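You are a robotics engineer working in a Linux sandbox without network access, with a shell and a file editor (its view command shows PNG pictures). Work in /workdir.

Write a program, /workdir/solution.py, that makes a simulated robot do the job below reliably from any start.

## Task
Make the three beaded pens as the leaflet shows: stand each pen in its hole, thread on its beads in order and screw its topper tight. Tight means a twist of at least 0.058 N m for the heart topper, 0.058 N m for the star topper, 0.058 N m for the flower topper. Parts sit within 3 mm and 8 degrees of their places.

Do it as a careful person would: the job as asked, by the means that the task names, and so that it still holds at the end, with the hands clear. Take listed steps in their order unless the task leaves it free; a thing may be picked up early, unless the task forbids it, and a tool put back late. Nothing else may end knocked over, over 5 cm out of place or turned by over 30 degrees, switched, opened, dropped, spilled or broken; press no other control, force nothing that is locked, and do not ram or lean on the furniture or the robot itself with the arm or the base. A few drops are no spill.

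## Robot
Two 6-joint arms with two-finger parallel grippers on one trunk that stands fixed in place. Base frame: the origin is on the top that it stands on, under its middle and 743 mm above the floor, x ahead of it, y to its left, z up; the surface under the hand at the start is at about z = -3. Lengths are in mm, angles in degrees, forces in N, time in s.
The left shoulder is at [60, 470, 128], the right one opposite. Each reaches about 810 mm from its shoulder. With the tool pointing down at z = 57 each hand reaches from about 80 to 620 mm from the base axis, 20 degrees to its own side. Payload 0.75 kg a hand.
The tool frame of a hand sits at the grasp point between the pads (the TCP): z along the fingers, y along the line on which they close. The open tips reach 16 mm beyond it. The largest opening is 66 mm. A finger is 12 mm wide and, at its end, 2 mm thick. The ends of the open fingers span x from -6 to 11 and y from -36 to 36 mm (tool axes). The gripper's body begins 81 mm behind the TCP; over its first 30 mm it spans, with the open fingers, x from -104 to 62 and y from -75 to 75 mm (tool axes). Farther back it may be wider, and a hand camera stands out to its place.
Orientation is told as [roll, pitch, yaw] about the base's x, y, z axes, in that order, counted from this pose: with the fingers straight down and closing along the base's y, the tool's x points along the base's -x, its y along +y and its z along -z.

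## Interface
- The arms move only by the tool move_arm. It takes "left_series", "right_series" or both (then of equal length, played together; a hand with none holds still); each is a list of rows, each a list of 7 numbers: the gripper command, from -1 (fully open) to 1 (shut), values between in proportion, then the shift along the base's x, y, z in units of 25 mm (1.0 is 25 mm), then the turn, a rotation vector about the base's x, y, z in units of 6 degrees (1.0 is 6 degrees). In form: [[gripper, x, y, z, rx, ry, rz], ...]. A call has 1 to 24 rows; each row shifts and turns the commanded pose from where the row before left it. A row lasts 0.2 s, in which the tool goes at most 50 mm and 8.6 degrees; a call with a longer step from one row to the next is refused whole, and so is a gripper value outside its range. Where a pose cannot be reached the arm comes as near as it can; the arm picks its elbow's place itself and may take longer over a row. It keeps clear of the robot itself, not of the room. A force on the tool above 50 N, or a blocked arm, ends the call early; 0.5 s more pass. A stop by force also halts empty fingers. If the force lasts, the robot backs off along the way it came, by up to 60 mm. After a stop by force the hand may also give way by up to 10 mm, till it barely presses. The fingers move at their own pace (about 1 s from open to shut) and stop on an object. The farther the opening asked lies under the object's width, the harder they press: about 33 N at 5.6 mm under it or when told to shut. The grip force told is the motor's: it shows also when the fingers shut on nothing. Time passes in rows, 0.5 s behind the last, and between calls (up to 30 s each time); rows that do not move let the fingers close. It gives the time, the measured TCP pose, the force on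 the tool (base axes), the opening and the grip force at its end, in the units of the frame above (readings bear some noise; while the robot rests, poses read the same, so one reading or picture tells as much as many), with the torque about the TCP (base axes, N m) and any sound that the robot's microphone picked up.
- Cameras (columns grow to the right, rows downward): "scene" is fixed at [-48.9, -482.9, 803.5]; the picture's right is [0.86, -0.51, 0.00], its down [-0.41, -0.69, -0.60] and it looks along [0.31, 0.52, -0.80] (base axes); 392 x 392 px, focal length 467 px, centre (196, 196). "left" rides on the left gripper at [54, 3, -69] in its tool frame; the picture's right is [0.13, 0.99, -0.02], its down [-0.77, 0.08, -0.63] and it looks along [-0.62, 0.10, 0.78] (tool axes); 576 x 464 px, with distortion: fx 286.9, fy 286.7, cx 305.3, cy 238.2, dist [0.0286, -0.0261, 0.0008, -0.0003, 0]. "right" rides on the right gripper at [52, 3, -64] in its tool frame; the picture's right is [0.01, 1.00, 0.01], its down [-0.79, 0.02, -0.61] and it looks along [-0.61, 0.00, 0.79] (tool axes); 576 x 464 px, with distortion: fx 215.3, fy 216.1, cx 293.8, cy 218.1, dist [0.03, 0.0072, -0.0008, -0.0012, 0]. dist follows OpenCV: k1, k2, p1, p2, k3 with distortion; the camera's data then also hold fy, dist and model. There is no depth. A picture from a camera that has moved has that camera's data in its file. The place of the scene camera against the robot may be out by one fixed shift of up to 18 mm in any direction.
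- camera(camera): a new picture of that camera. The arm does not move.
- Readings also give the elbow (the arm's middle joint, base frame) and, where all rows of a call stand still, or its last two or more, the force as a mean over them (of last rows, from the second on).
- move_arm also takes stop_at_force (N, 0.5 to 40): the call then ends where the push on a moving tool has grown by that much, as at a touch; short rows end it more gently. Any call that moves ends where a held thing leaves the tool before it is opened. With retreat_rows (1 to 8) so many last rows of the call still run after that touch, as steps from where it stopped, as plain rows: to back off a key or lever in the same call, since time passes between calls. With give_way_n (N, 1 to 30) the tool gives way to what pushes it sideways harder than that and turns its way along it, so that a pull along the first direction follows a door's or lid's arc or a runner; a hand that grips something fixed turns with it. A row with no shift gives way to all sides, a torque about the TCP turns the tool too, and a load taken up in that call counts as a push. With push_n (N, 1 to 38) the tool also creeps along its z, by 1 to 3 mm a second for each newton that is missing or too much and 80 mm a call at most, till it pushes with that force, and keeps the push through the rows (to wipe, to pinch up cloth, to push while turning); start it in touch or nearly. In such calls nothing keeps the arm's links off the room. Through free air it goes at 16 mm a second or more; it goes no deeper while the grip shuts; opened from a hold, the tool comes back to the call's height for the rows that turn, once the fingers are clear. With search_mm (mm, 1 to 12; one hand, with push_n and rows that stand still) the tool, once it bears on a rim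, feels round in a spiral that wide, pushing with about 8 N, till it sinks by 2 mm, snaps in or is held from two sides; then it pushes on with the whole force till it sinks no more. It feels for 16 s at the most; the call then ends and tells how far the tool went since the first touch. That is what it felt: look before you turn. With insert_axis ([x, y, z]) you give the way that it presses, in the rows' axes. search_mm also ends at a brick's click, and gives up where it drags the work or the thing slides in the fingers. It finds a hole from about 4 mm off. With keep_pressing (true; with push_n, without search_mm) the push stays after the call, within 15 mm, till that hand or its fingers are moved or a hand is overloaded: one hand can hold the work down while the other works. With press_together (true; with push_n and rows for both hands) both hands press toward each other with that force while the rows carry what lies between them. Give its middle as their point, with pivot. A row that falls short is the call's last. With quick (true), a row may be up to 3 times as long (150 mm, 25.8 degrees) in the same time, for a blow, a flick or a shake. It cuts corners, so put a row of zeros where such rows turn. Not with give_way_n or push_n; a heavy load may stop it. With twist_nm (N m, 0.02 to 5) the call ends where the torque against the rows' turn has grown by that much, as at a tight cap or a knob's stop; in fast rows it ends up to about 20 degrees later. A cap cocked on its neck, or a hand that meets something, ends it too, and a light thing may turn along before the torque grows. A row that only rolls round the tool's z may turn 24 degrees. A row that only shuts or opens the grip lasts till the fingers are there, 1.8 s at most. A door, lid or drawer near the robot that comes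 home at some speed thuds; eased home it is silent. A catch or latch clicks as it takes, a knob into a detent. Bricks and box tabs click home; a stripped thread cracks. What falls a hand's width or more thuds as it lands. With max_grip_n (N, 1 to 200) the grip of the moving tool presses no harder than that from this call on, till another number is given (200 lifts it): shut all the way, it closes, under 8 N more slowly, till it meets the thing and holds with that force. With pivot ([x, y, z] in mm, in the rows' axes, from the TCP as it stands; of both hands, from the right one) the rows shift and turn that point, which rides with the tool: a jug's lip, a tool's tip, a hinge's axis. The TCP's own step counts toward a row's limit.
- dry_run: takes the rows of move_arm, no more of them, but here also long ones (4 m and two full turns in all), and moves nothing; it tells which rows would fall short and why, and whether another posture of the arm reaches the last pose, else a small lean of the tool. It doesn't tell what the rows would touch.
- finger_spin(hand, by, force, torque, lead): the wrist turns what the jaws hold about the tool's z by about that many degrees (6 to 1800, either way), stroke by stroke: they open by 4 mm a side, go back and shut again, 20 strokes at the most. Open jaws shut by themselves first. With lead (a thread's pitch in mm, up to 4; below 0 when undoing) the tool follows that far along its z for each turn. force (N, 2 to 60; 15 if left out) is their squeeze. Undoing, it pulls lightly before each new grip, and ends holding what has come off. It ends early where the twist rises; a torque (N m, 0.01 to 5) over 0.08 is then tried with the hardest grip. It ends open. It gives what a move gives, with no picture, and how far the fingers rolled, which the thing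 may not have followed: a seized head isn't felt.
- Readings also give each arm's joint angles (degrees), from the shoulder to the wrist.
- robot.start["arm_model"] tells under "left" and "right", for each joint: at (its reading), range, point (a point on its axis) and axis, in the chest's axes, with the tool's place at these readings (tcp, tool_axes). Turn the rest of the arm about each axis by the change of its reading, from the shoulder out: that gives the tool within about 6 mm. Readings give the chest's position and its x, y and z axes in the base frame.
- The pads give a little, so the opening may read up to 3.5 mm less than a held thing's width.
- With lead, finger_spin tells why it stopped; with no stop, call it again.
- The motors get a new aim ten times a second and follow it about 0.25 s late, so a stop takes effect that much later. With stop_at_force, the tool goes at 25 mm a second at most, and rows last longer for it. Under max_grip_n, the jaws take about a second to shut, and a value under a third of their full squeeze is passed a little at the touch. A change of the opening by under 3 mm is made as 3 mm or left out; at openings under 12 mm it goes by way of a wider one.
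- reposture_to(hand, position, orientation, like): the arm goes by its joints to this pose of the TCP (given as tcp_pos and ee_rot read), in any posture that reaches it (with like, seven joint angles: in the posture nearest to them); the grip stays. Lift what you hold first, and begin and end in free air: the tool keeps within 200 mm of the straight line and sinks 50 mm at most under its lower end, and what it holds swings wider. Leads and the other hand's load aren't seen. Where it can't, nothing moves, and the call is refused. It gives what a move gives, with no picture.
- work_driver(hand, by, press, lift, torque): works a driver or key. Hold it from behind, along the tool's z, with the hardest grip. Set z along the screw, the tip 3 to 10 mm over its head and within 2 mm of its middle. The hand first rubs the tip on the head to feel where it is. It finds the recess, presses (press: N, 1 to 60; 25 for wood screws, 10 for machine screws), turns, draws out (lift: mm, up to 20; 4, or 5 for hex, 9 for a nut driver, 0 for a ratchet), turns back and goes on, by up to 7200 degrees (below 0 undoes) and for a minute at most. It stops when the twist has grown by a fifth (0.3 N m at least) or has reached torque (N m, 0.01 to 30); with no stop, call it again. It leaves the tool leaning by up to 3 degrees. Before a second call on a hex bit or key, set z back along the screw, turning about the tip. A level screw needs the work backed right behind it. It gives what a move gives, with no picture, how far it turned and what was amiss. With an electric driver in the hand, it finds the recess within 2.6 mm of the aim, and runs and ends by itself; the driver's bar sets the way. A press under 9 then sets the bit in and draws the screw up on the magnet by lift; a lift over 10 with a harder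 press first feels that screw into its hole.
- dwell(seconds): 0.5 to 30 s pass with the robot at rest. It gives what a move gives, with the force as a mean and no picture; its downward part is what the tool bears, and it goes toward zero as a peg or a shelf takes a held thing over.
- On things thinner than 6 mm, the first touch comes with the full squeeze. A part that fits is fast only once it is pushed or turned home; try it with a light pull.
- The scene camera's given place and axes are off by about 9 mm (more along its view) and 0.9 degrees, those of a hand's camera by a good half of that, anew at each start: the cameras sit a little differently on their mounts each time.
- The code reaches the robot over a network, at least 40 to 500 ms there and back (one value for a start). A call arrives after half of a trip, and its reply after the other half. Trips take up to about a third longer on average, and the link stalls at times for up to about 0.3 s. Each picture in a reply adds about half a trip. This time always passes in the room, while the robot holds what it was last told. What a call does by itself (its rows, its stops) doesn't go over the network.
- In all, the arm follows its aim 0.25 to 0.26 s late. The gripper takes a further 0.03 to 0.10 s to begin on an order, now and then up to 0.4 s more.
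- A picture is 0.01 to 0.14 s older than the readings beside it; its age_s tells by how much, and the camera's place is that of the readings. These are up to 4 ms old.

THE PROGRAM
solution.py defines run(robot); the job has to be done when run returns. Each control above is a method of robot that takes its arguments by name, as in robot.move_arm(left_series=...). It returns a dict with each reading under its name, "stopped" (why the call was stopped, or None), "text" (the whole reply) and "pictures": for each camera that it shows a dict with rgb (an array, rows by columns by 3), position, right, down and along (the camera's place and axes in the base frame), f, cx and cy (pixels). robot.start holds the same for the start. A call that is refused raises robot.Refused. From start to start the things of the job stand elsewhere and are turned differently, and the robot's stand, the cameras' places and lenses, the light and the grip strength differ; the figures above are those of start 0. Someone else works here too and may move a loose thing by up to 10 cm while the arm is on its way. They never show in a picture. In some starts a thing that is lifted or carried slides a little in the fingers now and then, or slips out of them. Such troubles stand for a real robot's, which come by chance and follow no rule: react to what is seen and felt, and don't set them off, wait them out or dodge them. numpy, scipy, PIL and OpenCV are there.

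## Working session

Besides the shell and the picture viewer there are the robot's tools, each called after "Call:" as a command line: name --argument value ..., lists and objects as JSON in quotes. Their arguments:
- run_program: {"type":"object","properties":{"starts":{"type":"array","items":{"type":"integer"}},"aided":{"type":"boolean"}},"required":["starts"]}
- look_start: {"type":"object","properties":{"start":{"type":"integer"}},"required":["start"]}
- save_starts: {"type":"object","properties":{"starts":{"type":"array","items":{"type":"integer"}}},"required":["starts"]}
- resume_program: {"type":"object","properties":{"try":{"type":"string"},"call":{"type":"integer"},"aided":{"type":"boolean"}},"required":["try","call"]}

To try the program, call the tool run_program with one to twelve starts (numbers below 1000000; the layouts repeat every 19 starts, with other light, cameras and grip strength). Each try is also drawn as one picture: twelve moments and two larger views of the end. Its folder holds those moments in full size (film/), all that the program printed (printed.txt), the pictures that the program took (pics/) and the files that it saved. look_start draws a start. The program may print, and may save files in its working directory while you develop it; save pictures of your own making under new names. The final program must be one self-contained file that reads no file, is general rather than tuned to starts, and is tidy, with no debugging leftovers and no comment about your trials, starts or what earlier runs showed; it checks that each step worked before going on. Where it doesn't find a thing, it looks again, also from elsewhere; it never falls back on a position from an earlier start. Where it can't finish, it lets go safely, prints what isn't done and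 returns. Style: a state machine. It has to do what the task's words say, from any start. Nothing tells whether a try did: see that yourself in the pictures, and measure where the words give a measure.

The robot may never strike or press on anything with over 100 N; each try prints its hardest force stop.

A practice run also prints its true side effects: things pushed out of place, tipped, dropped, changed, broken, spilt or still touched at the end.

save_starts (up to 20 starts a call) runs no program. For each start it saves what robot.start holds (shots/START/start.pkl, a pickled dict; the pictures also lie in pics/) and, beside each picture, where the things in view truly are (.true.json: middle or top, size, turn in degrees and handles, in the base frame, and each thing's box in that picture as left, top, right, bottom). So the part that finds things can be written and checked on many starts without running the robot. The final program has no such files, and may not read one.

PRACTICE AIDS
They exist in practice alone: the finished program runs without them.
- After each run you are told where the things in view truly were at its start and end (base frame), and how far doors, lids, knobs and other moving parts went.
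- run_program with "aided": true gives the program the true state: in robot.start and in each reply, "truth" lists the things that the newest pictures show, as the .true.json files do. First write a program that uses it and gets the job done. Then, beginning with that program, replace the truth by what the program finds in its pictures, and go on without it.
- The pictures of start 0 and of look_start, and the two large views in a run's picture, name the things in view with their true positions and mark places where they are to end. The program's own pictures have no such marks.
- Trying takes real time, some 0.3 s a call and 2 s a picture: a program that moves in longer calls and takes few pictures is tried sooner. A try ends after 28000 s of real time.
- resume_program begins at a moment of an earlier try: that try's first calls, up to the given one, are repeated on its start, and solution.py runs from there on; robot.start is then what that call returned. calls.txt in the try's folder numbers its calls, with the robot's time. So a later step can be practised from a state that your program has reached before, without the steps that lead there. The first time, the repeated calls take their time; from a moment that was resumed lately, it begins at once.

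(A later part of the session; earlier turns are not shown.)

```bash
cd /workdir && ls && wc -l src/* exp/* tools/* && cat src/00_head.py src/10_arm.py
```

```text
exp
pics
runs
shots
solution.py
src
start0
tmp
tools
  110 src/00_head.py
  198 src/10_arm.py
  204 src/20_camera.py
   33 exp/base.py
   28 exp/e1.py
   24 exp/e2.py
   27 exp/e3.py
   31 exp/e4.py
    2 exp/e5.py
   26 exp/kin.py
   13 exp/proxy.py
   41 exp/survey.py
   46 tools/dev.py
   50 tools/kinfit.py
   19 tools/mont.py
   28 tools/servo.py
   23 tools/servo2.py
   93 tools/sfm.py
  996 total
"""Makes the three beaded pens that the leaflet shows.

The arms first calibrate themselves from their own pictures. After that every part is
found, taken, checked in the fingers, fitted and checked again by a state machine (Job).
Lengths are in mm, angles in radians unless a name says otherwise, poses are 4x4 matrices.
"""
import itertools

import cv2
import numpy as np
from scipy import ndimage, sparse
from scipy.optimize import least_squares, linear_sum_assignment
from scipy.sparse.csgraph import connected_components
from scipy.spatial.transform import Rotation

DEG = np.pi / 180
EX, EY, EZ = np.eye(3)
SIDES = ("left", "right")


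class Setback(Exception):
    """A step did not work out; the state machine decides what to do next."""


# --------------------------------------------------------------------------- geometry

def norm(v):
    return np.linalg.norm(v, axis=-1)


def unit(v):
    v = np.asarray(v, float)
    return v / np.maximum(norm(v), 1e-12)[..., None]


def dot(a, b):
    return np.sum(np.multiply(a, b), axis=-1)


def angle_between(a, b):
    return np.arccos(np.clip(dot(unit(a), unit(b)), -1, 1))


def across(v, axis):
    """The part of v at right angles to the unit vector axis."""
    return v - dot(v, axis)[..., None] * axis


def turn(vector):
    return Rotation.from_rotvec(vector).as_matrix()


def turn_vector(matrix):
    return Rotation.from_matrix(matrix).as_rotvec()


def swing(a, b):
    """The smallest rotation that takes direction a to direction b."""
    axis = np.cross(a, b)
    if norm(axis) < 1e-9:
        axis = np.cross(a, [0.6, 0.8, 0.1])
    return turn(unit(axis) * angle_between(a, b))


def about(axis, angle):
    """Rotations about coordinate axis 0, 1 or 2, for one angle or an array of them."""
    angle = np.asarray(angle, float)
    m = np.zeros(angle.shape + (3, 3))
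    i, j = (axis + 1) % 3, (axis + 2) % 3
    m[..., axis, axis] = 1
    m[..., i, i] = m[..., j, j] = np.cos(angle)
    m[..., j, i] = np.sin(angle)
    m[..., i, j] = -np.sin(angle)
    return m


def skew(v):
    return np.cross(np.eye(3), np.asarray(v)[..., None, :])


def transposed(m):
    return np.swapaxes(m, -1, -2)


def pose(rotation=np.eye(3), place=np.zeros(3)):
    rotation, place = np.asarray(rotation, float), np.asarray(place, float)
    t = np.zeros(np.broadcast_shapes(rotation.shape[:-2], place.shape[:-1]) + (4, 4))
    t[..., :3, :3], t[..., :3, 3], t[..., 3, 3] = rotation, place, 1
    return t


def inverse(t):
    back = transposed(t[..., :3, :3])
    return pose(back, -(back @ t[..., :3, 3:])[..., 0])


def shifted(t, by):
    return pose(t[..., :3, :3], t[..., :3, 3] + by)


def apply(t, points):
    """Points moved by one pose."""
    return np.asarray(points, float) @ t[:3, :3].T + t[:3, 3]


def ring(count):
    angles = np.arange(count) * 2 * np.pi / count
    return np.stack([np.cos(angles), np.sin(angles), 0 * angles], -1)


# --------------------------------------------------------------------------- arms

TOOL_DOWN = np.diag([-1.0, 1.0, -1.0])
WRIST_TO_TOOL = np.array([[0, 0, 1], [0, 1, 0], [-1, 0, 0.0]])
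MOVING_JOINTS = [0, 1, 3, 4, 5, 6]
FULL_OPENING = 66.0


def tool_axes(heading, pitch, lean=0.0):
    """Fingers down, then pitched ahead, leaned to the left and turned to a heading."""
    return about(2, heading) @ about(0, lean) @ about(1, -np.asarray(pitch)) @ TOOL_DOWN


class Linkage:
    """Geometry of one arm, with its elbow up and its wrist bent downward."""

    def __init__(self, model, chest):
        at = np.radians(model["at"])[MOVING_JOINTS]
        points = np.array(model["point"])[MOVING_JOINTS]
        mirror = np.sign(model["axis"][0][2])
        self.signs = np.array([mirror, 1, 1, mirror, 1, mirror])
        self.shoulder = points[1] + chest
        upper = points[2] - points[1]
        self.crank = np.arctan2(norm(upper[:2]), upper[2]) - at[1]
        self.upper, self.fore = norm(upper), norm(points[4] - points[2])
        self.hand = norm(model["tcp"] - points[4])
        self.low, self.high = np.radians(model["range"])[MOVING_JOINTS].T
        self.low[2] = self.crank
        self.low[4] = 8 * DEG

    def chain(self, q):
        """Elbow, wrist and tool pose for joint angles q."""
        q = np.moveaxis(q * self.signs, -1, 0)
        waist = about(2, q[0])
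        elbow = self.shoulder + (waist @ about(1, q[1] + self.crank))[..., 2] * self.upper
        forearm = waist @ about(1, q[1] + q[2] - np.pi / 2)
        wrist = elbow + forearm[..., 0] * self.fore
        axes = forearm @ about(0, q[3]) @ about(1, q[4]) @ about(0, q[5]) @ WRIST_TO_TOOL
        return elbow, wrist, pose(axes, wrist + axes[..., 2] * self.hand)

    def forward(self, q):
        return self.chain(q)[2]

    def solve(self, t):
        """Joint angles for tool poses; NaN beyond the arm's reach."""
        w = t[..., :3, 3] - t[..., :3, 2] * self.hand - self.shoulder
        waist, span = np.arctan2(w[..., 1], w[..., 0]), norm(w)
        a, b = self.upper, self.fore
        with np.errstate(invalid="ignore"):
            lift = np.arccos((a * a + span * span - b * b) / (2 * a * span))
            elbow = np.arccos((span * span - a * a - b * b) / (2 * a * b)) + self.crank
        shoulder = np.arctan2(norm(w[..., :2]), w[..., 2]) - lift - self.crank
        forearm = about(2, waist) @ about(1, shoulder + elbow - np.pi / 2)
        m = transposed(forearm) @ t[..., :3, :3] @ WRIST_TO_TOOL.T
        return self.signs * np.stack([waist, shoulder, elbow, np.arctan2(m[..., 1, 0], -m[..., 2, 0]),
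                                      np.arccos(np.clip(m[..., 0, 0], -1, 1)),
                                      np.arctan2(m[..., 0, 1], m[..., 0, 2])], -1)

    def softness(self, q):
        """How far each joint sags under the arm's weight, and how far friction holds it back."""
        elbow, wrist, tool = self.chain(q)
        out = unit(np.append((wrist - self.shoulder)[:2], 0))
        hand = wrist + 100 * tool[:3, 2] - 10 * tool[:3, 0]
        load = 9.81e-3 * (0.85 * elbow + 0.55 * wrist + 0.62 * hand - 2.02 * self.shoulder) @ out
        step = np.eye(6)[3:5] * 1e-3
        rise = (self.forward(q + step) - tool)[:, 2] @ [-10, 0, -100, 1] / 1e-3
        wrist_load = -9.81e-3 * 0.63 * rise
        sag = [0, 0.17 * load + 0.15, 0.39, 0.6 * wrist_load[0], 0.25 * wrist_load[1], 0]
        drag = [0.15, 0.52 + 0.085 * abs(load), 0.46, 0.15, 0.2, 0.18]
        return np.radians(sag), np.radians(drag)


class Arm:
    """One arm, moved in true poses: joint offsets, sag and friction are made up for."""

    def __init__(self, robot, side):
        self.robot, self.side = robot, side
        self.outward = 1 if side == "left" else -1
        self.links = Linkage(robot.start["arm_model"][side], np.array(robot.start["chest position"]))
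        self.offsets = np.zeros(6)
        self.mount, self.base = np.eye(4), np.eye(4)
        self.reading = robot.start
        self.aim = self.read_pose()
        self.aim_known = False
        self.heading = np.zeros(6)
        self.grip = -1.0
        self.lens = robot.start["pictures"][side]
        self.bracket = inverse(self.aim) @ camera_pose(self.lens)

    def read(self, name):
        return np.array(self.reading[f"{self.side}_{name}"], float)

    def read_pose(self):
        axes = Rotation.from_euler("xyz", self.read("ee_rot"), degrees=True).as_matrix()
        return pose(axes @ TOOL_DOWN, self.read("tcp_pos"))

    def read_joints(self):
        return np.radians(self.read("joint angles"))[MOVING_JOINTS]

    def correction(self, read_joints):
        """The motion that takes a pose as read to where the hand truly is."""
        return self.forward(read_joints + self.offsets) @ inverse(self.links.forward(read_joints))

    def forward(self, q):
        return self.base @ self.links.forward(q)

    @property
    def tool(self):
        return self.correction(self.read_joints()) @ self.read_pose()

    @property
    def joints(self):
        coarse, fine = self.read_joints() + self.offsets, self.solve(self.tool, -np.pi)
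        return fine if np.all(np.abs(fine - coarse) < 0.5 * DEG) else coarse

    @property
    def opening(self):
        return float(self.read("gripper_width"))

    @property
    def eye(self):
        """The camera's pose in the tool frame."""
        return self.bracket @ self.mount

    def solve(self, tool, margin=4 * DEG):
        """True joint angles for true tool poses; NaN where a joint would near its stop."""
        q = self.links.solve(inverse(self.base) @ tool)
        read = q - self.offsets
        inside = np.all((read > self.links.low + margin) & (read < self.links.high - margin), -1)
        return np.where(inside[..., None], q, np.nan)

    def look(self):
        return View(self.robot.camera(camera=self.side)["pictures"][self.side], self)

    def set_aim(self, q):
        """Goes to q by an absolute order, after which the commanded pose is known."""
        order = q - self.offsets - self.links.softness(q)[0]
        aim = self.links.forward(order)
        angles = Rotation.from_matrix(aim[:3, :3] @ TOOL_DOWN).as_euler("xyz", degrees=True)
        self.reading = self.robot.reposture_to(
            hand=self.side, position=aim[:3, 3].tolist(), orientation=angles.tolist(),
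            like=np.insert(np.degrees(order), 2, 0).tolist())
        self.aim, self.aim_known, self.heading = aim, not self.reading["stopped"], np.zeros(6)

    def send(self, aims, **options):
        """Plays commanded poses, one a row. Returns why the robot stopped, or None."""
        rows, last = [], self.aim
        for aim in aims:
            shift = aim[:3, 3] - last[:3, 3]
            twist = np.degrees(turn_vector(aim[:3, :3] @ last[:3, :3].T))
            parts = int(max(norm(shift) / 49, norm(twist) / 8.4)) + 1
            rows += [[self.grip, *(shift / 25 / parts).tolist(), *(twist / 6 / parts).tolist()]] * parts
            last = aim
        calls = -(-len(rows) // 24)
        size = -(-len(rows) // calls)
        for first in range(0, len(rows), size):
            self.reading = self.robot.move_arm(**{f"{self.side}_series": rows[first:first + size]}, **options)
            if self.reading["stopped"]:
                self.aim, self.aim_known = self.read_pose(), False
                return self.reading["stopped"]
        self.aim = last
        return None

    def follow(self, path, **options):
        """Goes along true joint angles, one a row, each joint led by its friction."""
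        aims = []
        for before, q in zip(path, path[1:]):
            self.heading = np.clip(self.heading + (q - before) / (0.08 * DEG), -1, 1)
            sag, drag = self.links.softness(q)
            aims.append(self.links.forward(q - self.offsets - sag + drag * self.heading))
        return self.send(aims, **options)

    def paced(self, corners, speed):
        """Rows along a joint path that start and end softly; speed is in mm a row."""
        corners = np.asarray(corners)
        fine = np.concatenate([np.linspace(a, b, 12, endpoint=False) for a, b in zip(corners, corners[1:])]
                              + [corners[-1:]])
        tools = self.links.forward(fine)
        steps = np.maximum.reduce([
            norm(np.diff(tools[:, :3, 3], axis=0)),
            norm(turn_vector(tools[1:, :3, :3] @ transposed(tools[:-1, :3, :3]))) * 5.5 / DEG,
            np.abs(np.diff(fine, axis=0)).max(1) * 4 / DEG])
        along = np.append(0, np.cumsum(steps + 1e-9))
        marks, step = [0.0], 0.0
        while marks[-1] < along[-1]:
            left = along[-1] - marks[-1]
            step = min(speed, step + 14, max(0.55 * left, 0.6))
            marks.append(along[-1] if left < step + 0.2 else marks[-1] + step)
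        return np.stack([np.interp(marks, along, joint) for joint in fine.T], -1)

    def move(self, corners, speed=38, **options):
        return self.follow(self.paced([self.joints, *corners], speed), **options)

    def open(self, width=FULL_OPENING, rows=1, **options):
        self.grip = float(np.clip(1 - 2 * width / FULL_OPENING, -1, 1))
        return self.send([self.aim] * rows, **options)
```

```bash
cd /workdir && cat src/20_camera.py exp/proxy.py exp/survey.py tools/dev.py tools/mont.py; ls runs runs/010_start0
```

```text
# --------------------------------------------------------------------------- cameras

def camera_pose(picture):
    axes = np.array([picture["right"], picture["down"], picture["along"]], float).T
    return pose(Rotation.from_matrix(axes).as_matrix(), picture["position"])


class View:
    """A hand camera's picture with the true pose of the camera and of the tool."""

    def __init__(self, picture, arm):
        self.arm, self.opening = arm, arm.opening
        self.rgb = np.ascontiguousarray(picture["rgb"], np.uint8)
        self.focal = np.array([picture["f"], picture.get("fy", picture["f"])])
        self.centre = np.array([picture["cx"], picture["cy"]]) - 0.5
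        self.distortion = np.array(picture.get("dist", np.zeros(5)), float)
        self.read_joints, self.read_pose = arm.read_joints(), camera_pose(picture)
        self.locate()

    def locate(self):
        arm = self.arm
        self.pose = arm.correction(self.read_joints) @ self.read_pose @ arm.mount
        self.tool = self.pose @ inverse(arm.eye)
        self.place = self.pose[:3, 3]

    def distort(self, flat):
        k1, k2, p1, p2, k3 = self.distortion
        x, y = flat[..., 0], flat[..., 1]
        r = np.minimum(x * x + y * y, 4.0)
        bend = np.stack([2 * p1 * x * y + p2 * (r + 2 * x * x), p1 * (r + 2 * y * y) + 2 * p2 * x * y], -1)
        return flat * (1 + r * (k1 + r * (k2 + r * k3)))[..., None] + bend * (r < 4)[..., None]

    def flatten(self, pixels):
        """Pixels as points of the undistorted plane at unit distance."""
        seen = (np.asarray(pixels, float) - self.centre) / self.focal
        flat = seen
        for _ in range(12):
            flat = flat + 0.8 * (seen - self.distort(flat))
        return flat

    def project(self, points):
        local = (np.asarray(points, float) - self.place) @ self.pose[:3, :3]
        flat = local[..., :2] / np.maximum(local[..., 2:], 1e-3)
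        return np.clip(self.distort(np.clip(flat, -20, 20)) * self.focal + self.centre, -1e4, 1e4)

    def rays(self, pixels):
        flat = self.flatten(pixels)
        return unit(np.concatenate([flat, np.ones_like(flat[..., :1])], -1)) @ self.pose[:3, :3].T

    def on_plane(self, pixels, point, normal=EZ):
        rays = self.rays(pixels)
        return self.place + rays * ((point - self.place) @ normal / (rays @ normal))[..., None]


def meet(origins, rays, groups=None, weights=1.0):
    """The point nearest to a bundle of rays, or one such point for each group of them."""
    index = np.zeros(len(rays), int) if groups is None else groups
    pull = (np.eye(3) - rays[:, :, None] * rays[:, None, :]) * np.reshape(weights, (-1, 1, 1))
    a, b = np.zeros((index.max() + 1, 3, 3)), np.zeros((index.max() + 1, 3))
    np.add.at(a, index, pull + 1e-8 * np.eye(3))
    np.add.at(b, index, (pull @ origins[..., None])[..., 0] + 1e-8 * (origins + 300 * rays))
    points = np.linalg.solve(a + 1e-12 * np.eye(3), b[..., None])[..., 0]
    return points[0] if groups is None else points


class Calibration:
    """Bundle adjustment of both arms' joint offsets and camera mounts on natural features."""

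    PRIOR = np.tile(np.r_[np.radians([1.5, 0.5, 0.7, 3, 2, 4]),             # joint offsets
                          [5] * 3, [0.5 * DEG] * 3,                         # camera on the hand
                          [2] * 3, [0.3 * DEG] * 3], 2)                     # arm on the table
    READING = np.r_[0.12, 0.12, 0.12, np.radians([0.05, 0.05, 0.05])]
    PIXEL = 0.5

    def __init__(self, arms):
        self.arms, self.views, self.spots, self.looks, self.links = arms, [], [], [], []
        self.values = np.zeros(len(self.PRIOR))
        self.points = np.zeros((0, 3))
        self.spread = np.diag(self.PRIOR ** 2)
        self.sift = cv2.SIFT_create(1500, contrastThreshold=0.02, enable_precise_upscale=True)

    def add(self, view):
        grey = cv2.cvtColor(view.rgb, cv2.COLOR_RGB2GRAY)
        grey = cv2.convertScaleAbs(grey, alpha=230 / max(np.percentile(grey, 98), 60))
        keys, looks = self.sift.detectAndCompute(grey, view.clear_of_fingers(9).astype(np.uint8))
        if len(keys) < 20:
            return
        spots = view.flatten([key.pt for key in keys])
        looks = np.sqrt(looks / looks.sum(1, keepdims=True))
        starts = np.cumsum([0] + [len(s) for s in self.spots])
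        for other, known, known_looks, start in zip(self.views, self.spots, self.looks, starts):
            if view.pose[:3, 2] @ other.pose[:3, 2] > 0.3:
                mine, theirs = self.match(spots, looks, known, known_looks,
                                          other.pose[:3, :3].T @ view.pose[:3, :3])
                self.links.append(np.c_[starts[-1] + mine, start + theirs])
        self.views.append(view)
        self.spots.append(spots)
        self.looks.append(looks)

    @staticmethod
    def match(spots, looks, known, known_looks, expected_turn):
        likeness = looks @ known_looks.T
        rows, best = np.arange(len(looks)), likeness.argmax(1)
        mutual, first = likeness.argmax(0)[best] == rows, likeness[rows, best]
        likeness[rows, best] = 0
        good = rows[mutual & (1 - first < 0.6 * (1 - likeness.max(1)))]
        if len(good) >= 15:
            essential, agree = cv2.findEssentialMat(spots[good], known[best[good]], np.eye(3),
                                                    cv2.USAC_MAGSAC, 0.999, 0.004)
            if essential is not None and agree.sum() >= 12:
                turns = np.array(cv2.decomposeEssentialMat(essential[:3])[:2])
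                if norm(turn_vector(turns @ expected_turn.T)).min() < 14 * DEG:
                    good = good[agree.ravel() > 0]
                    return good, best[good]
        return rows[:0], rows[:0]

    def predicted(self, values):
        """Hands a set of values to the arms and returns the views' poses under them."""
        poses = np.zeros((len(self.views), 4, 4))
        for arm, own in zip(self.arms, values.reshape(2, -1)):
            pivot = pose(place=arm.links.shoulder)
            arm.offsets, arm.mount = own[:6].copy(), pose(turn(own[9:12]), own[6:9])
            arm.base = pivot @ pose(turn(own[15:]), own[12:15]) @ inverse(pivot)
            which = [i for i, view in enumerate(self.views) if view.arm is arm]
            joints = np.array([self.views[i].read_joints for i in which])
            read = np.array([self.views[i].read_pose for i in which])
            poses[which] = arm.correction(joints) @ read @ arm.mount
        return poses

    @staticmethod
    def difference(a, b):
        return np.c_[a[:, :3, 3] - b[:, :3, 3], turn_vector(a[:, :3, :3] @ transposed(b[:, :3, :3]))].ravel()

    def step(self, poses, points, seen_in, seen_point, spots, softness):
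        """One Gauss-Newton step; returns new poses and points and the pixel errors before it."""
        n, m, k = len(poses), len(points), len(self.values)
        focal = np.array([view.focal[0] for view in self.views])[seen_in]
        back = transposed(poses[seen_in, :3, :3])
        away = points[seen_point] - poses[seen_in, :3, 3]
        local = (back @ away[..., None])[..., 0]
        depth = np.maximum(local[:, 2:], 5)
        miss = (local[:, :2] / depth - spots) * focal[:, None]
        weight = (local[:, 2] > 5) / np.hypot(1, norm(miss) / softness) / self.PIXEL
        by_point = np.concatenate([np.eye(2) / depth[..., None], (-local[:, :2] / depth ** 2)[..., None]], 2)
        by_point = by_point @ back * (focal * weight)[:, None, None]
        by_pose = np.concatenate([-by_point, by_point @ skew(away)], 2)
        weighted = (miss * weight[:, None])[..., None]

        def gathered(blocks, index, count):
            total = np.zeros((count,) + blocks.shape[1:])
            np.add.at(total, index, blocks)
            return total

        def spread_out(blocks):
            rows, columns = np.broadcast_arrays(6 * seen_in[:, None, None] + np.arange(6)[:, None],
                                                3 * seen_point[:, None, None] + np.arange(3))
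            return sparse.csr_matrix((blocks.ravel(), (rows.ravel(), columns.ravel())), (6 * n, 3 * m))

        stiffness = gathered(transposed(by_point) @ by_point, seen_point, m)
        give = np.linalg.inv(stiffness * (1 + 1e-6 * np.eye(3)) + 1e-7 * np.eye(3))
        point_pull = gathered(transposed(by_point) @ weighted, seen_point, m).ravel()
        coupling = transposed(by_pose) @ by_point
        joined, eased = spread_out(coupling), spread_out(coupling @ give[seen_point])
        model = self.predicted(self.values)
        slopes = np.stack([self.difference(self.predicted(self.values + e), model)
                           for e in np.eye(k) * 1e-5], 1) / 1e-5
        noise = np.tile(self.READING, n)
        gap = self.difference(poses, model) / noise
        tie = np.c_[np.eye(6 * n), -slopes] / noise[:, None]
        system, pull = tie.T @ tie, tie.T @ gap
        system[:-k, :-k] += (sparse.block_diag(gathered(transposed(by_pose) @ by_pose, seen_in, n))
                               - eased @ joined.T).toarray()
        pull[:-k] += gathered(transposed(by_pose) @ weighted, seen_in, n).ravel() - eased @ point_pull
        system[-k:, -k:] += np.diag(self.PRIOR ** -2)
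        pull[-k:] += self.values / self.PRIOR ** 2
        spread = np.linalg.inv(system)
        change = -spread @ pull
        self.values, self.spread = self.values + change[-k:], spread[-k:, -k:]
        moves = change[:-k].reshape(n, 6)
        points = points - (give @ (point_pull + joined.T @ change[:-k]).reshape(m, 3, 1))[..., 0]
        return pose(turn(moves[:, 3:]) @ poses[:, :3, :3], poses[:, :3, 3] + moves[:, :3]), points, norm(miss)

    def solve(self):
        """Fits the offsets and hands them to the arms and their views."""
        spots, links = np.concatenate(self.spots), np.concatenate(self.links)
        graph = sparse.coo_matrix((np.ones(len(links)), links.T), (len(spots), len(spots)))
        track = connected_components(graph, directed=False)[1]
        seen_in = np.repeat(np.arange(len(self.views)), [len(s) for s in self.spots])
        keep = np.bincount(track)[track] >= 2
        poses = self.predicted(self.values)
        for softness, limit in ((20, 1e9), (8, 1e9), (3, 12), (1.5, 4), (0.8, 1.5), (0.5, 1.0)):
            spots, seen_in, track = spots[keep], seen_in[keep], np.unique(track[keep], return_inverse=True)[1]
            rays = (poses[seen_in, :3, :3] @ unit(np.c_[spots, np.ones(len(spots))])[..., None])[..., 0]
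            points = meet(poses[seen_in, :3, 3], rays, track)
            for _ in range(4):
                poses, points, errors = self.step(poses, points, seen_in, track, spots, softness)
            keep = errors < limit
        self.points = points[np.bincount(track[keep], minlength=len(points)) >= 3]
        self.errors, self.poses = errors, poses
        self.predicted(self.values)
        for view in self.views:
            view.locate()



import pickle,time,os,sys
np.set_printoptions(suppress=True,linewidth=200,precision=2)
class Proxy:
    def __init__(s,r): s.r=r; s.start=r.start; s.Refused=r.Refused; s.log=[('start',{},s.slim(r.start),'')]; s.note=''; s.truth={}; s.take(r.start)
    def slim(s,rep): return {k:v for k,v in rep.items() if k not in('left','right','scene')}
    def take(s,rep):
        if rep.get('truth'): s.truth=rep['truth']
    def __getattr__(s,n):
        def f(**kw):
            rep=getattr(s.r,n)(**kw); s.log.append((n,kw,s.slim(rep),s.note)); s.take(rep); return rep
        return f
    def save(s): pickle.dump(s.log,open('log.pkl','wb'))
def cof(s,m):
    g=cv2.cvtColor(s.rgb,cv2.COLOR_RGB2GRAY)
    dark=cv2.morphologyEx((cv2.blur(g,(3,3))<60).astype(np.uint8),cv2.MORPH_OPEN,np.ones((15,15),np.uint8))
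    return 1-cv2.dilate(dark,np.ones((15,15),np.uint8))
if not hasattr(View,'clear_of_fingers'): View.clear_of_fingers=cof
SURVEY=[(250,350,250,0,-10,0),(390,330,280,0,-3,0),(400,170,285,0,-5,15),(370,30,265,0,-3,30),(290,40,200,0,15,20),(290,70,200,20,50,0),(260,150,200,40,20,0),
 (200,60,210,0,-15,10),(150,220,210,-10,-18,0),(250,200,130,50,0,0),(310,200,150,90,10,0),(300,100,150,70,35,0),(330,50,140,5,30,10),(290,100,150,-25,10,15),(280,250,170,30,30,-20)]
def spot(a,x,y,z,hd,pt,ln): return a.solve(pose(tool_axes(-a.outward*hd*DEG,pt*DEG,-a.outward*ln*DEG),[x,a.outward*y,z]))
def home(a): return spot(a,250,380,280,0,0,0)
def setup(robot):
    arms={h:Arm(robot,h) for h in SIDES}
    for a in arms.values(): a.set_aim(home(a))
    c=Calibration(list(arms.values())); robot.note='survey'
    for a in arms.values():
        for s in SURVEY:
            st=a.move([spot(a,*s)])
            if st: print('stop',s,st)
            c.add(a.look())
        a.move([home(a)])
    c.solve(); robot.note=''
    pickle.dump({'start':robot.slim(robot.start),**{h:(a.offsets,a.mount,a.base) for h,a in arms.items()}},open('cal.pkl','wb'))
    if 0: print('cal',len(c.errors),np.median(c.errors).round(2),np.sqrt(np.diag(c.spread))[:12]*np.r_[[57]*6,1,1,1,57,57,57],len(robot.log))
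    return arms
def run(robot):
    robot=Proxy(robot)
    try: main(robot)
    finally: robot.save()
def thing(robot,name,near=None):
    T=[t for t in robot.truth if t['name']==name]
    return T[0] if near is None else min(T,key=lambda t:norm(np.array(t['centre'])-near))
def eye_pose(a,target,dist,heading,pitch,lean=0,off=15):
    """tool pose whose camera sees target dist away, off degrees from the tool's z"""
    R=tool_axes(heading*DEG,pitch*DEG,lean*DEG); d=R@[-np.sin(off*DEG),0,np.cos(off*DEG)]
    return pose(R,np.asarray(target)-d*dist-R@a.eye[:3,3])
def goto(a,T,up=0,**kw):
    q=a.solve(T)
    if np.isnan(q).any(): print('unreachable',T[:3,3]); return False
    via=[a.solve(shifted(a.tool,[0,0,up])),a.solve(shifted(T,[0,0,up]))] if up else []
    st=a.move([v for v in via if not np.isnan(v).any()]+[q],**kw)
    if st: print('stop',st)
    return True
"""offline helpers: loads src/*.py into this namespace"""
import glob,pickle,sys,time,os,json
for _f in sorted(glob.glob('/workdir/src/*.py')): exec(compile(open(_f).read(),_f,'exec'))
np.set_printoptions(suppress=True,linewidth=200,precision=2)
class FakeRobot:
    def __init__(s,start): s.start=start
def old_views(run):
    log=pickle.load(open(run+'/log.pkl','rb')); r=FakeRobot(log[0]); arms={h:Arm(r,h) for h in SIDES}; V=[]
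    for d in log:
        if 'left_tcp_pos' in d:
            for a in arms.values(): a.reading=d
        if d['tag']=='cam' and d['cam']!='scene':
            v=View(d['pictures'][d['cam']],arms[d['cam']]); v.note=d['note']; V.append(v)
    return log,arms,V
def views_of(run,cal=None):
    """all hand views of a logged run, calibrated with the run's cal.pkl"""
    log=pickle.load(open(run+'/log.pkl','rb'))
    cal=cal or run+'/cal.pkl'
    c=pickle.load(open(cal,'rb')) if os.path.exists(cal) else None
    r=FakeRobot(c['start'] if c else log[0][2]); arms={h:Arm(r,h) for h in SIDES}; V=[]
    if c:
        for h in SIDES: arms[h].offsets,arms[h].mount,arms[h].base=(c[h]+(np.eye(4),))[:3]
    for n,kw,d,note in log:
        if 'left_tcp_pos' in d:
            for a in arms.values(): a.reading=d
        if n=='camera' and kw['camera']!='scene':
            v=View(d['pictures'][kw['camera']],arms[kw['camera']]); v.note=note; v.truth=d.get('truth'); V.append(v)
    return log,arms,V
def sheet(ims,cols,name='/workdir/tmp/m.png',scale=1):
    ims=[cv2.resize(i if i.ndim==3 else np.dstack([i]*3),None,fx=scale,fy=scale,interpolation=cv2.INTER_CUBIC if scale>=1 else cv2.INTER_AREA) for i in ims]
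    H=max(i.shape[0] for i in ims);W=max(i.shape[1] for i in ims)
    M=np.zeros((-(-len(ims)//cols)*H,cols*W,3),np.uint8)
    for k,i in enumerate(ims): M[k//cols*H:k//cols*H+i.shape[0],k%cols*W:k%cols*W+i.shape[1]]=i
    cv2.imwrite(name,M[:,:,::-1])
def ortho(v,origin,ex,ey,w,h,res):
    """picture resampled on a plane; origin at the middle, ex to the right, ey down"""
    a,b=np.meshgrid((np.arange(int(w/res))+.5)*res-w/2,(np.arange(int(h/res))+.5)*res-h/2)
    px=v.project(np.asarray(origin)+a[...,None]*np.asarray(ex)+b[...,None]*np.asarray(ey)).astype(np.float32)
    return cv2.remap(v.rgb,px[...,0],px[...,1],cv2.INTER_CUBIC)
def grid(im,w,h,res,step,x0=0,y0=0,sx=1,sy=1):
    im=im.copy();o=im.copy()
    for t in np.arange(-(w/2//step)*step,w/2,step):
        u=int((t+w/2)/res);cv2.line(o,(u,0),(u,im.shape[0]),(0,255,255),1);cv2.putText(im,'%g'%(x0+sx*t),(u+1,10),0,0.33,(255,255,0))
    for t in np.arange(-(h/2//step)*step,h/2,step):
        u=int((t+h/2)/res);cv2.line(o,(0,u),(im.shape[1],u),(0,255,255),1);cv2.putText(im,'%g'%(y0+sy*t),(0,u-1),0,0.33,(255,255,0))
    return cv2.addWeighted(im,.78,o,.22,0)
#!/usr/bin/env python3
"""mont.py out cols scale files... : montage; hand pictures are turned upright"""
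import sys,cv2,numpy as np,os
out,cols,sc=sys.argv[1],int(sys.argv[2]),float(sys.argv[3])
crop=os.environ.get('CROP')
ims=[]
for f in sys.argv[4:]:
    im=cv2.imread(f)
    if crop:
        x0,y0,x1,y1=map(int,crop.split(',')); im=im[y0:y1,x0:x1]
    if ('left' in f or 'right' in f) and not os.environ.get('RAW'): im=im[::-1,::-1]
    im=cv2.resize(im,None,fx=sc,fy=sc,interpolation=cv2.INTER_CUBIC if sc>=1 else cv2.INTER_AREA)
    cv2.putText(im,os.path.basename(f)[:-4],(3,14),0,0.5,(0,255,255),1)
    ims.append(im)
H=max(i.shape[0] for i in ims);W=max(i.shape[1] for i in ims)
rows=(len(ims)+cols-1)//cols
M=np.zeros((rows*H,cols*W,3),np.uint8)
for k,i in enumerate(ims): M[k//cols*H:k//cols*H+i.shape[0],k%cols*W:k%cols*W+i.shape[1]]=i
cv2.imwrite(out,M)
runs:
002_start1
004_start0
005_start0
005_start10
005_start3
006_start0
007_start0
008_start0
008_start3
009_start0
010_start0
010_start1
010_start2
010_start3
010_start4
010_start5
010_start6
010_start7
010_start8
010_start9
011_start10
011_start11
011_start12
011_start13
011_start14
011_start15
011_start16
011_start17
011_start18

runs/010_start0:
cal.pkl
calls.txt
film
film.png
log.pkl
pics
printed.txt
solution.py
```

View /workdir/runs/010_start0/film.png

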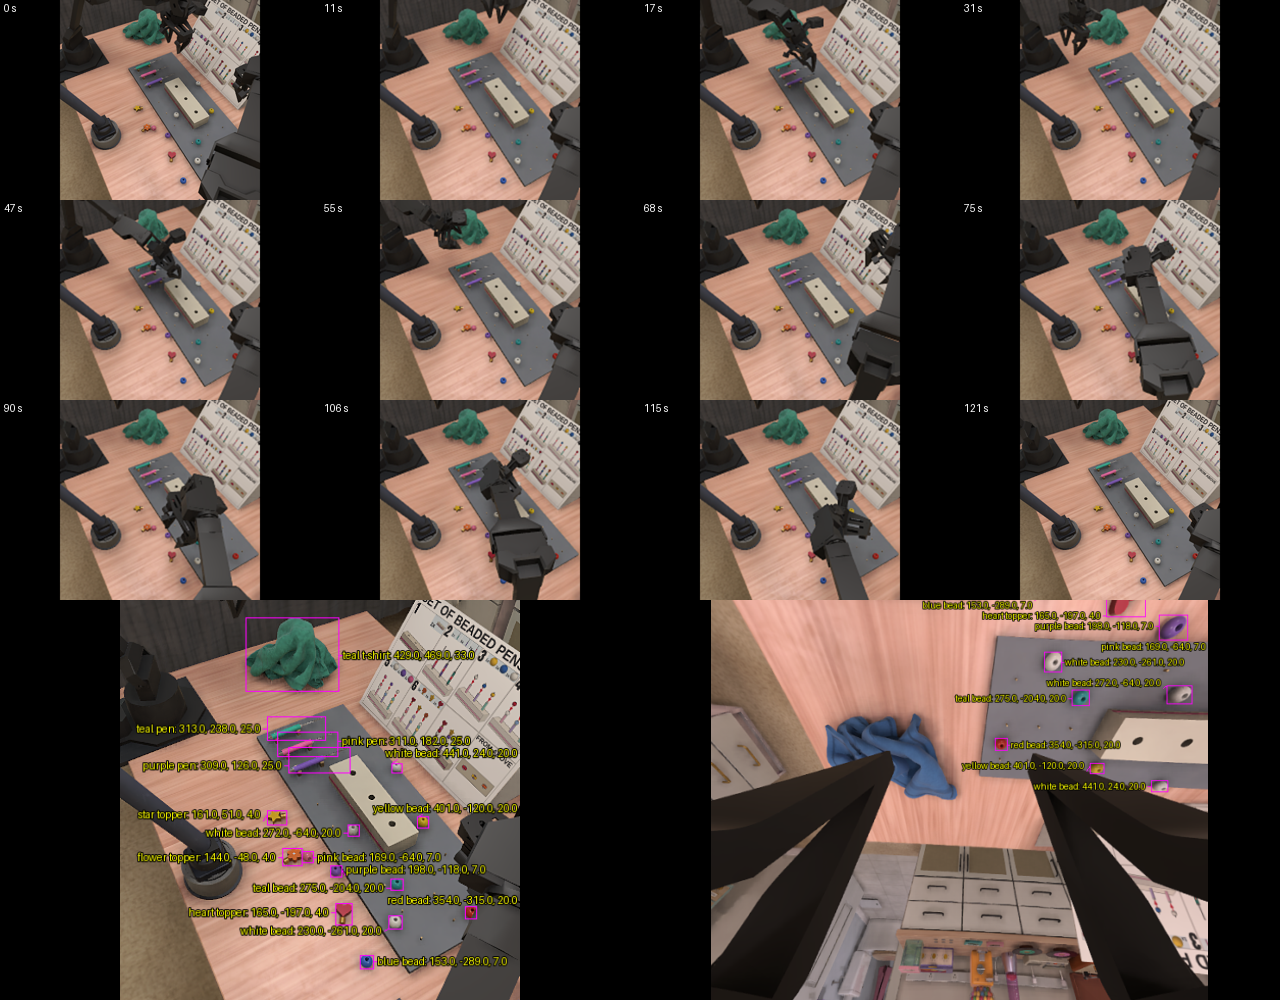

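```bash
cd /workdir && ls runs/010_start0/pics | head -70 | tr '\n' ' '; python3 tools/mont.py tmp/m.png 6 0.5 $(ls runs/010_start0/pics/*left.png runs/010_start0/pics/*right.png | grep -v 000_); cat exp/e4.py exp/e5.py; cat shots/0/pics/000_scene.true.json | head -c 3000
```

```text
000_left.json 000_left.png 000_right.json 000_right.png 000_scene.json 000_scene.png 005_left.json 005_left.png 007_left.json 007_left.png 010_left.json 010_left.png 012_left.json 012_left.png 015_left.json 015_left.png 017_left.json 017_left.png 020_left.json 020_left.png 022_left.json 022_left.png 025_left.json 025_left.png 027_left.json 027_left.png 030_left.json 030_left.png 032_left.json 032_left.png 035_left.json 035_left.png 037_left.json 037_left.png 040_left.json 040_left.png 044_right.json 044_right.png 046_right.json 046_right.png 049_right.json 049_right.png 051_right.json 051_right.png 054_right.json 054_right.png 056_right.json 056_right.png 059_right.json 059_right.png 061_right.json 061_right.png 064_right.json 064_right.png 066_right.json 066_right.png 069_right.json 069_right.png 071_right.json 071_right.png 074_right.json 074_right.png 076_right.json 076_right.png 079_right.json 079_right.png 081_scene.json 081_scene.png def main(robot):
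    truth=robot.truth
    arms=setup(robot);L,R=arms['left'],arms['right'];robot.truth=truth
    P={t['name']:np.array(t['centre']) for t in truth}
    def shot(a,T,note,up=40):
        robot.note=note
        if goto(a,T,up): a.look(); err.append(a.tool[:3,3]-T[:3,3])
    err=[]
    # gripper seen by the other hand
    goto(L,eye_pose(L,[280,-40,170],230,-90,55,0,35))
    for w in (66,20):
        R.open(w)
        for hd in (0,45,90,180):
            goto(R,pose(tool_axes(hd*DEG,0),[280,-90,130])); robot.note=('grip',R.tool,R.opening); L.look()
    goto(L,eye_pose(L,[280,-90,110],125,-90,55,0,33))
    for hd in (180,90,45,0):
        goto(R,pose(tool_axes(hd*DEG,0),[280,-90,130])); robot.note=('tip',R.tool,R.opening); L.look()
    L.move([home(L)]);R.open()
    for n in('heart topper','flower topper','teal bead'):
        shot(R,eye_pose(R,P[n],115,0,-18),n);shot(R,eye_pose(R,P[n],125,60,30,0,22),n)
    shot(R,eye_pose(R,P['pen stand']+[0,-65,22],120,0,-15),'hole',60)
    shot(R,eye_pose(R,P['pen stand']+[0,-20,22],130,0,-15,15),'hole')
    shot(R,eye_pose(R,[570,-20,60],150,20,35,0,20),'leaf')
    R.move([home(R)])
    n='star topper';shot(L,eye_pose(L,P[n],115,0,-18),n);shot(L,eye_pose(L,P[n],125,-60,30,0,22),n)
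    for d in(-40,40):
        n='pink pen';shot(L,eye_pose(L,P[n]+[d,0,0],120,-90,-18),n);shot(L,eye_pose(L,P[n]+[d,0,0],135,-90,30,0,22),n)
    for y in(150,60):
        for z in(60,180):shot(L,eye_pose(L,[580+z*.3,y,z],170,-10,45,0,22),'leaf')
    L.move([home(L)])
    print(np.array(err).T)
def main(robot):
    arms=setup(robot); robot.camera(camera='scene')
{"time_s": 0.0, "things": [{"name": "pink pen", "centre": [311.0, 182.0, 25.0], "size": [13.0, 13.0, 151.0], "yaw": -92.0, "tilt": 90, "foot_top_z": [18.0, 32.0], "box": [154, 129, 213, 153]}, {"name": "white bead", "centre": [230.0, -261.0, 20.0], "size": [20.0, 20.0, 19.0], "yaw": -2.0, "tilt": 0, "foot_top_z": [10.0, 29.0], "box": [263, 309, 276, 322]}, {"name": "red bead", "centre": [354.0, -315.0, 20.0], "size": [20.0, 20.0, 19.0], "yaw": 25.0, "tilt": 0, "foot_top_z": [10.0, 29.0]}, {"name": "pink bead", "centre": [169.0, -64.0, 7.0], "size": [20.0, 20.0, 19.0], "yaw": -93.0, "tilt": 66, "foot_top_z": [-6.0, 20.0], "box": [178, 246, 189, 257]}, {"name": "purple pen", "centre": [309.0, 126.0, 25.0], "size": [13.0, 13.0, 151.0], "yaw": -92.0, "tilt": 90, "foot_top_z": [18.0, 32.0], "box": [165, 144, 225, 169]}, {"name": "blue bead", "centre": [153.0, -289.0, 7.0], "size": [20.0, 20.0, 19.0], "yaw": -149.0, "tilt": 0, "foot_top_z": [-3.0, 16.0], "box": [235, 348, 248, 361]}, {"name": "white bead", "centre": [441.0, 24.0, 20.0], "size": [20.0, 20.0, 19.0], "yaw": 5.0, "tilt": 0, "foot_top_z": [10.0, 29.0], "box": [266, 160, 276, 169]}, {"name": "purple bead", "centre": [198.0, -118.0, 7.0], "size": [20.0, 20.0, 19.0], "yaw": 102.0, "tilt": 0, "foot_top_z": [-3.0, 16.0], "box": [206, 260, 217, 271]}, {"name": "teal pen", "centre": [313.0, 238.0, 25.0], "size": [13.0, 13.0, 151.0], "yaw": -92.0, "tilt": 90, "foot_top_z":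 [18.0, 32.0], "box": [144, 114, 201, 137]}, {"name": "yellow bead", "centre": [401.0, -120.0, 20.0], "size": [20.0, 20.0, 19.0], "yaw": 160.0, "tilt": 0, "foot_top_z": [10.0, 29.0], "box": [291, 212, 302, 223]}, {"name": "teal bead", "centre": [275.0, -204.0, 20.0], "size": [20.0, 20.0, 19.0], "yaw": -23.0, "tilt": 0, "foot_top_z": [10.0, 29.0], "box": [265, 273, 277, 284]}, {"name": "white bead", "centre": [272.0, -64.0, 20.0], "size": [20.0, 20.0, 19.0], "yaw": -142.0, "tilt": 0, "foot_top_z": [10.0, 29.0], "box": [223, 220, 234, 231]}, {"name": "heart topper", "centre": [165.0, -197.0, 4.0], "size": [29.0, 13.0, 35.0], "yaw": 141.0, "tilt": 90, "foot_top_z": [-3.0, 10.0], "box": [211, 297, 227, 318]}, {"name": "star topper", "centre": [161.0, 51.0, 4.0], "size": [30.0, 13.0, 38.0], "yaw": -112.0, "tilt": 90, "foot_top_z": [-3.0, 10.0], "box": [144, 206, 163, 220]}, {"name": "flower topper", "centre": [144.0, -48.0, 4.0], "size": [26.0, 13.0, 38.0], "yaw": 99.0, "tilt": 90, "foot_top_z": [-3.0, 10.0], "box": [159, 243, 178, 260]}, {"name": "pen stand", "centre": [331.0, -37.0, 32.0], "size": [223.0, 68.0, 45.0], "yaw": -92.0, "tilt": 0, "foot_top_z": [10.0, 54.0], "box": [205, 152, 293, 254]}]}
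```

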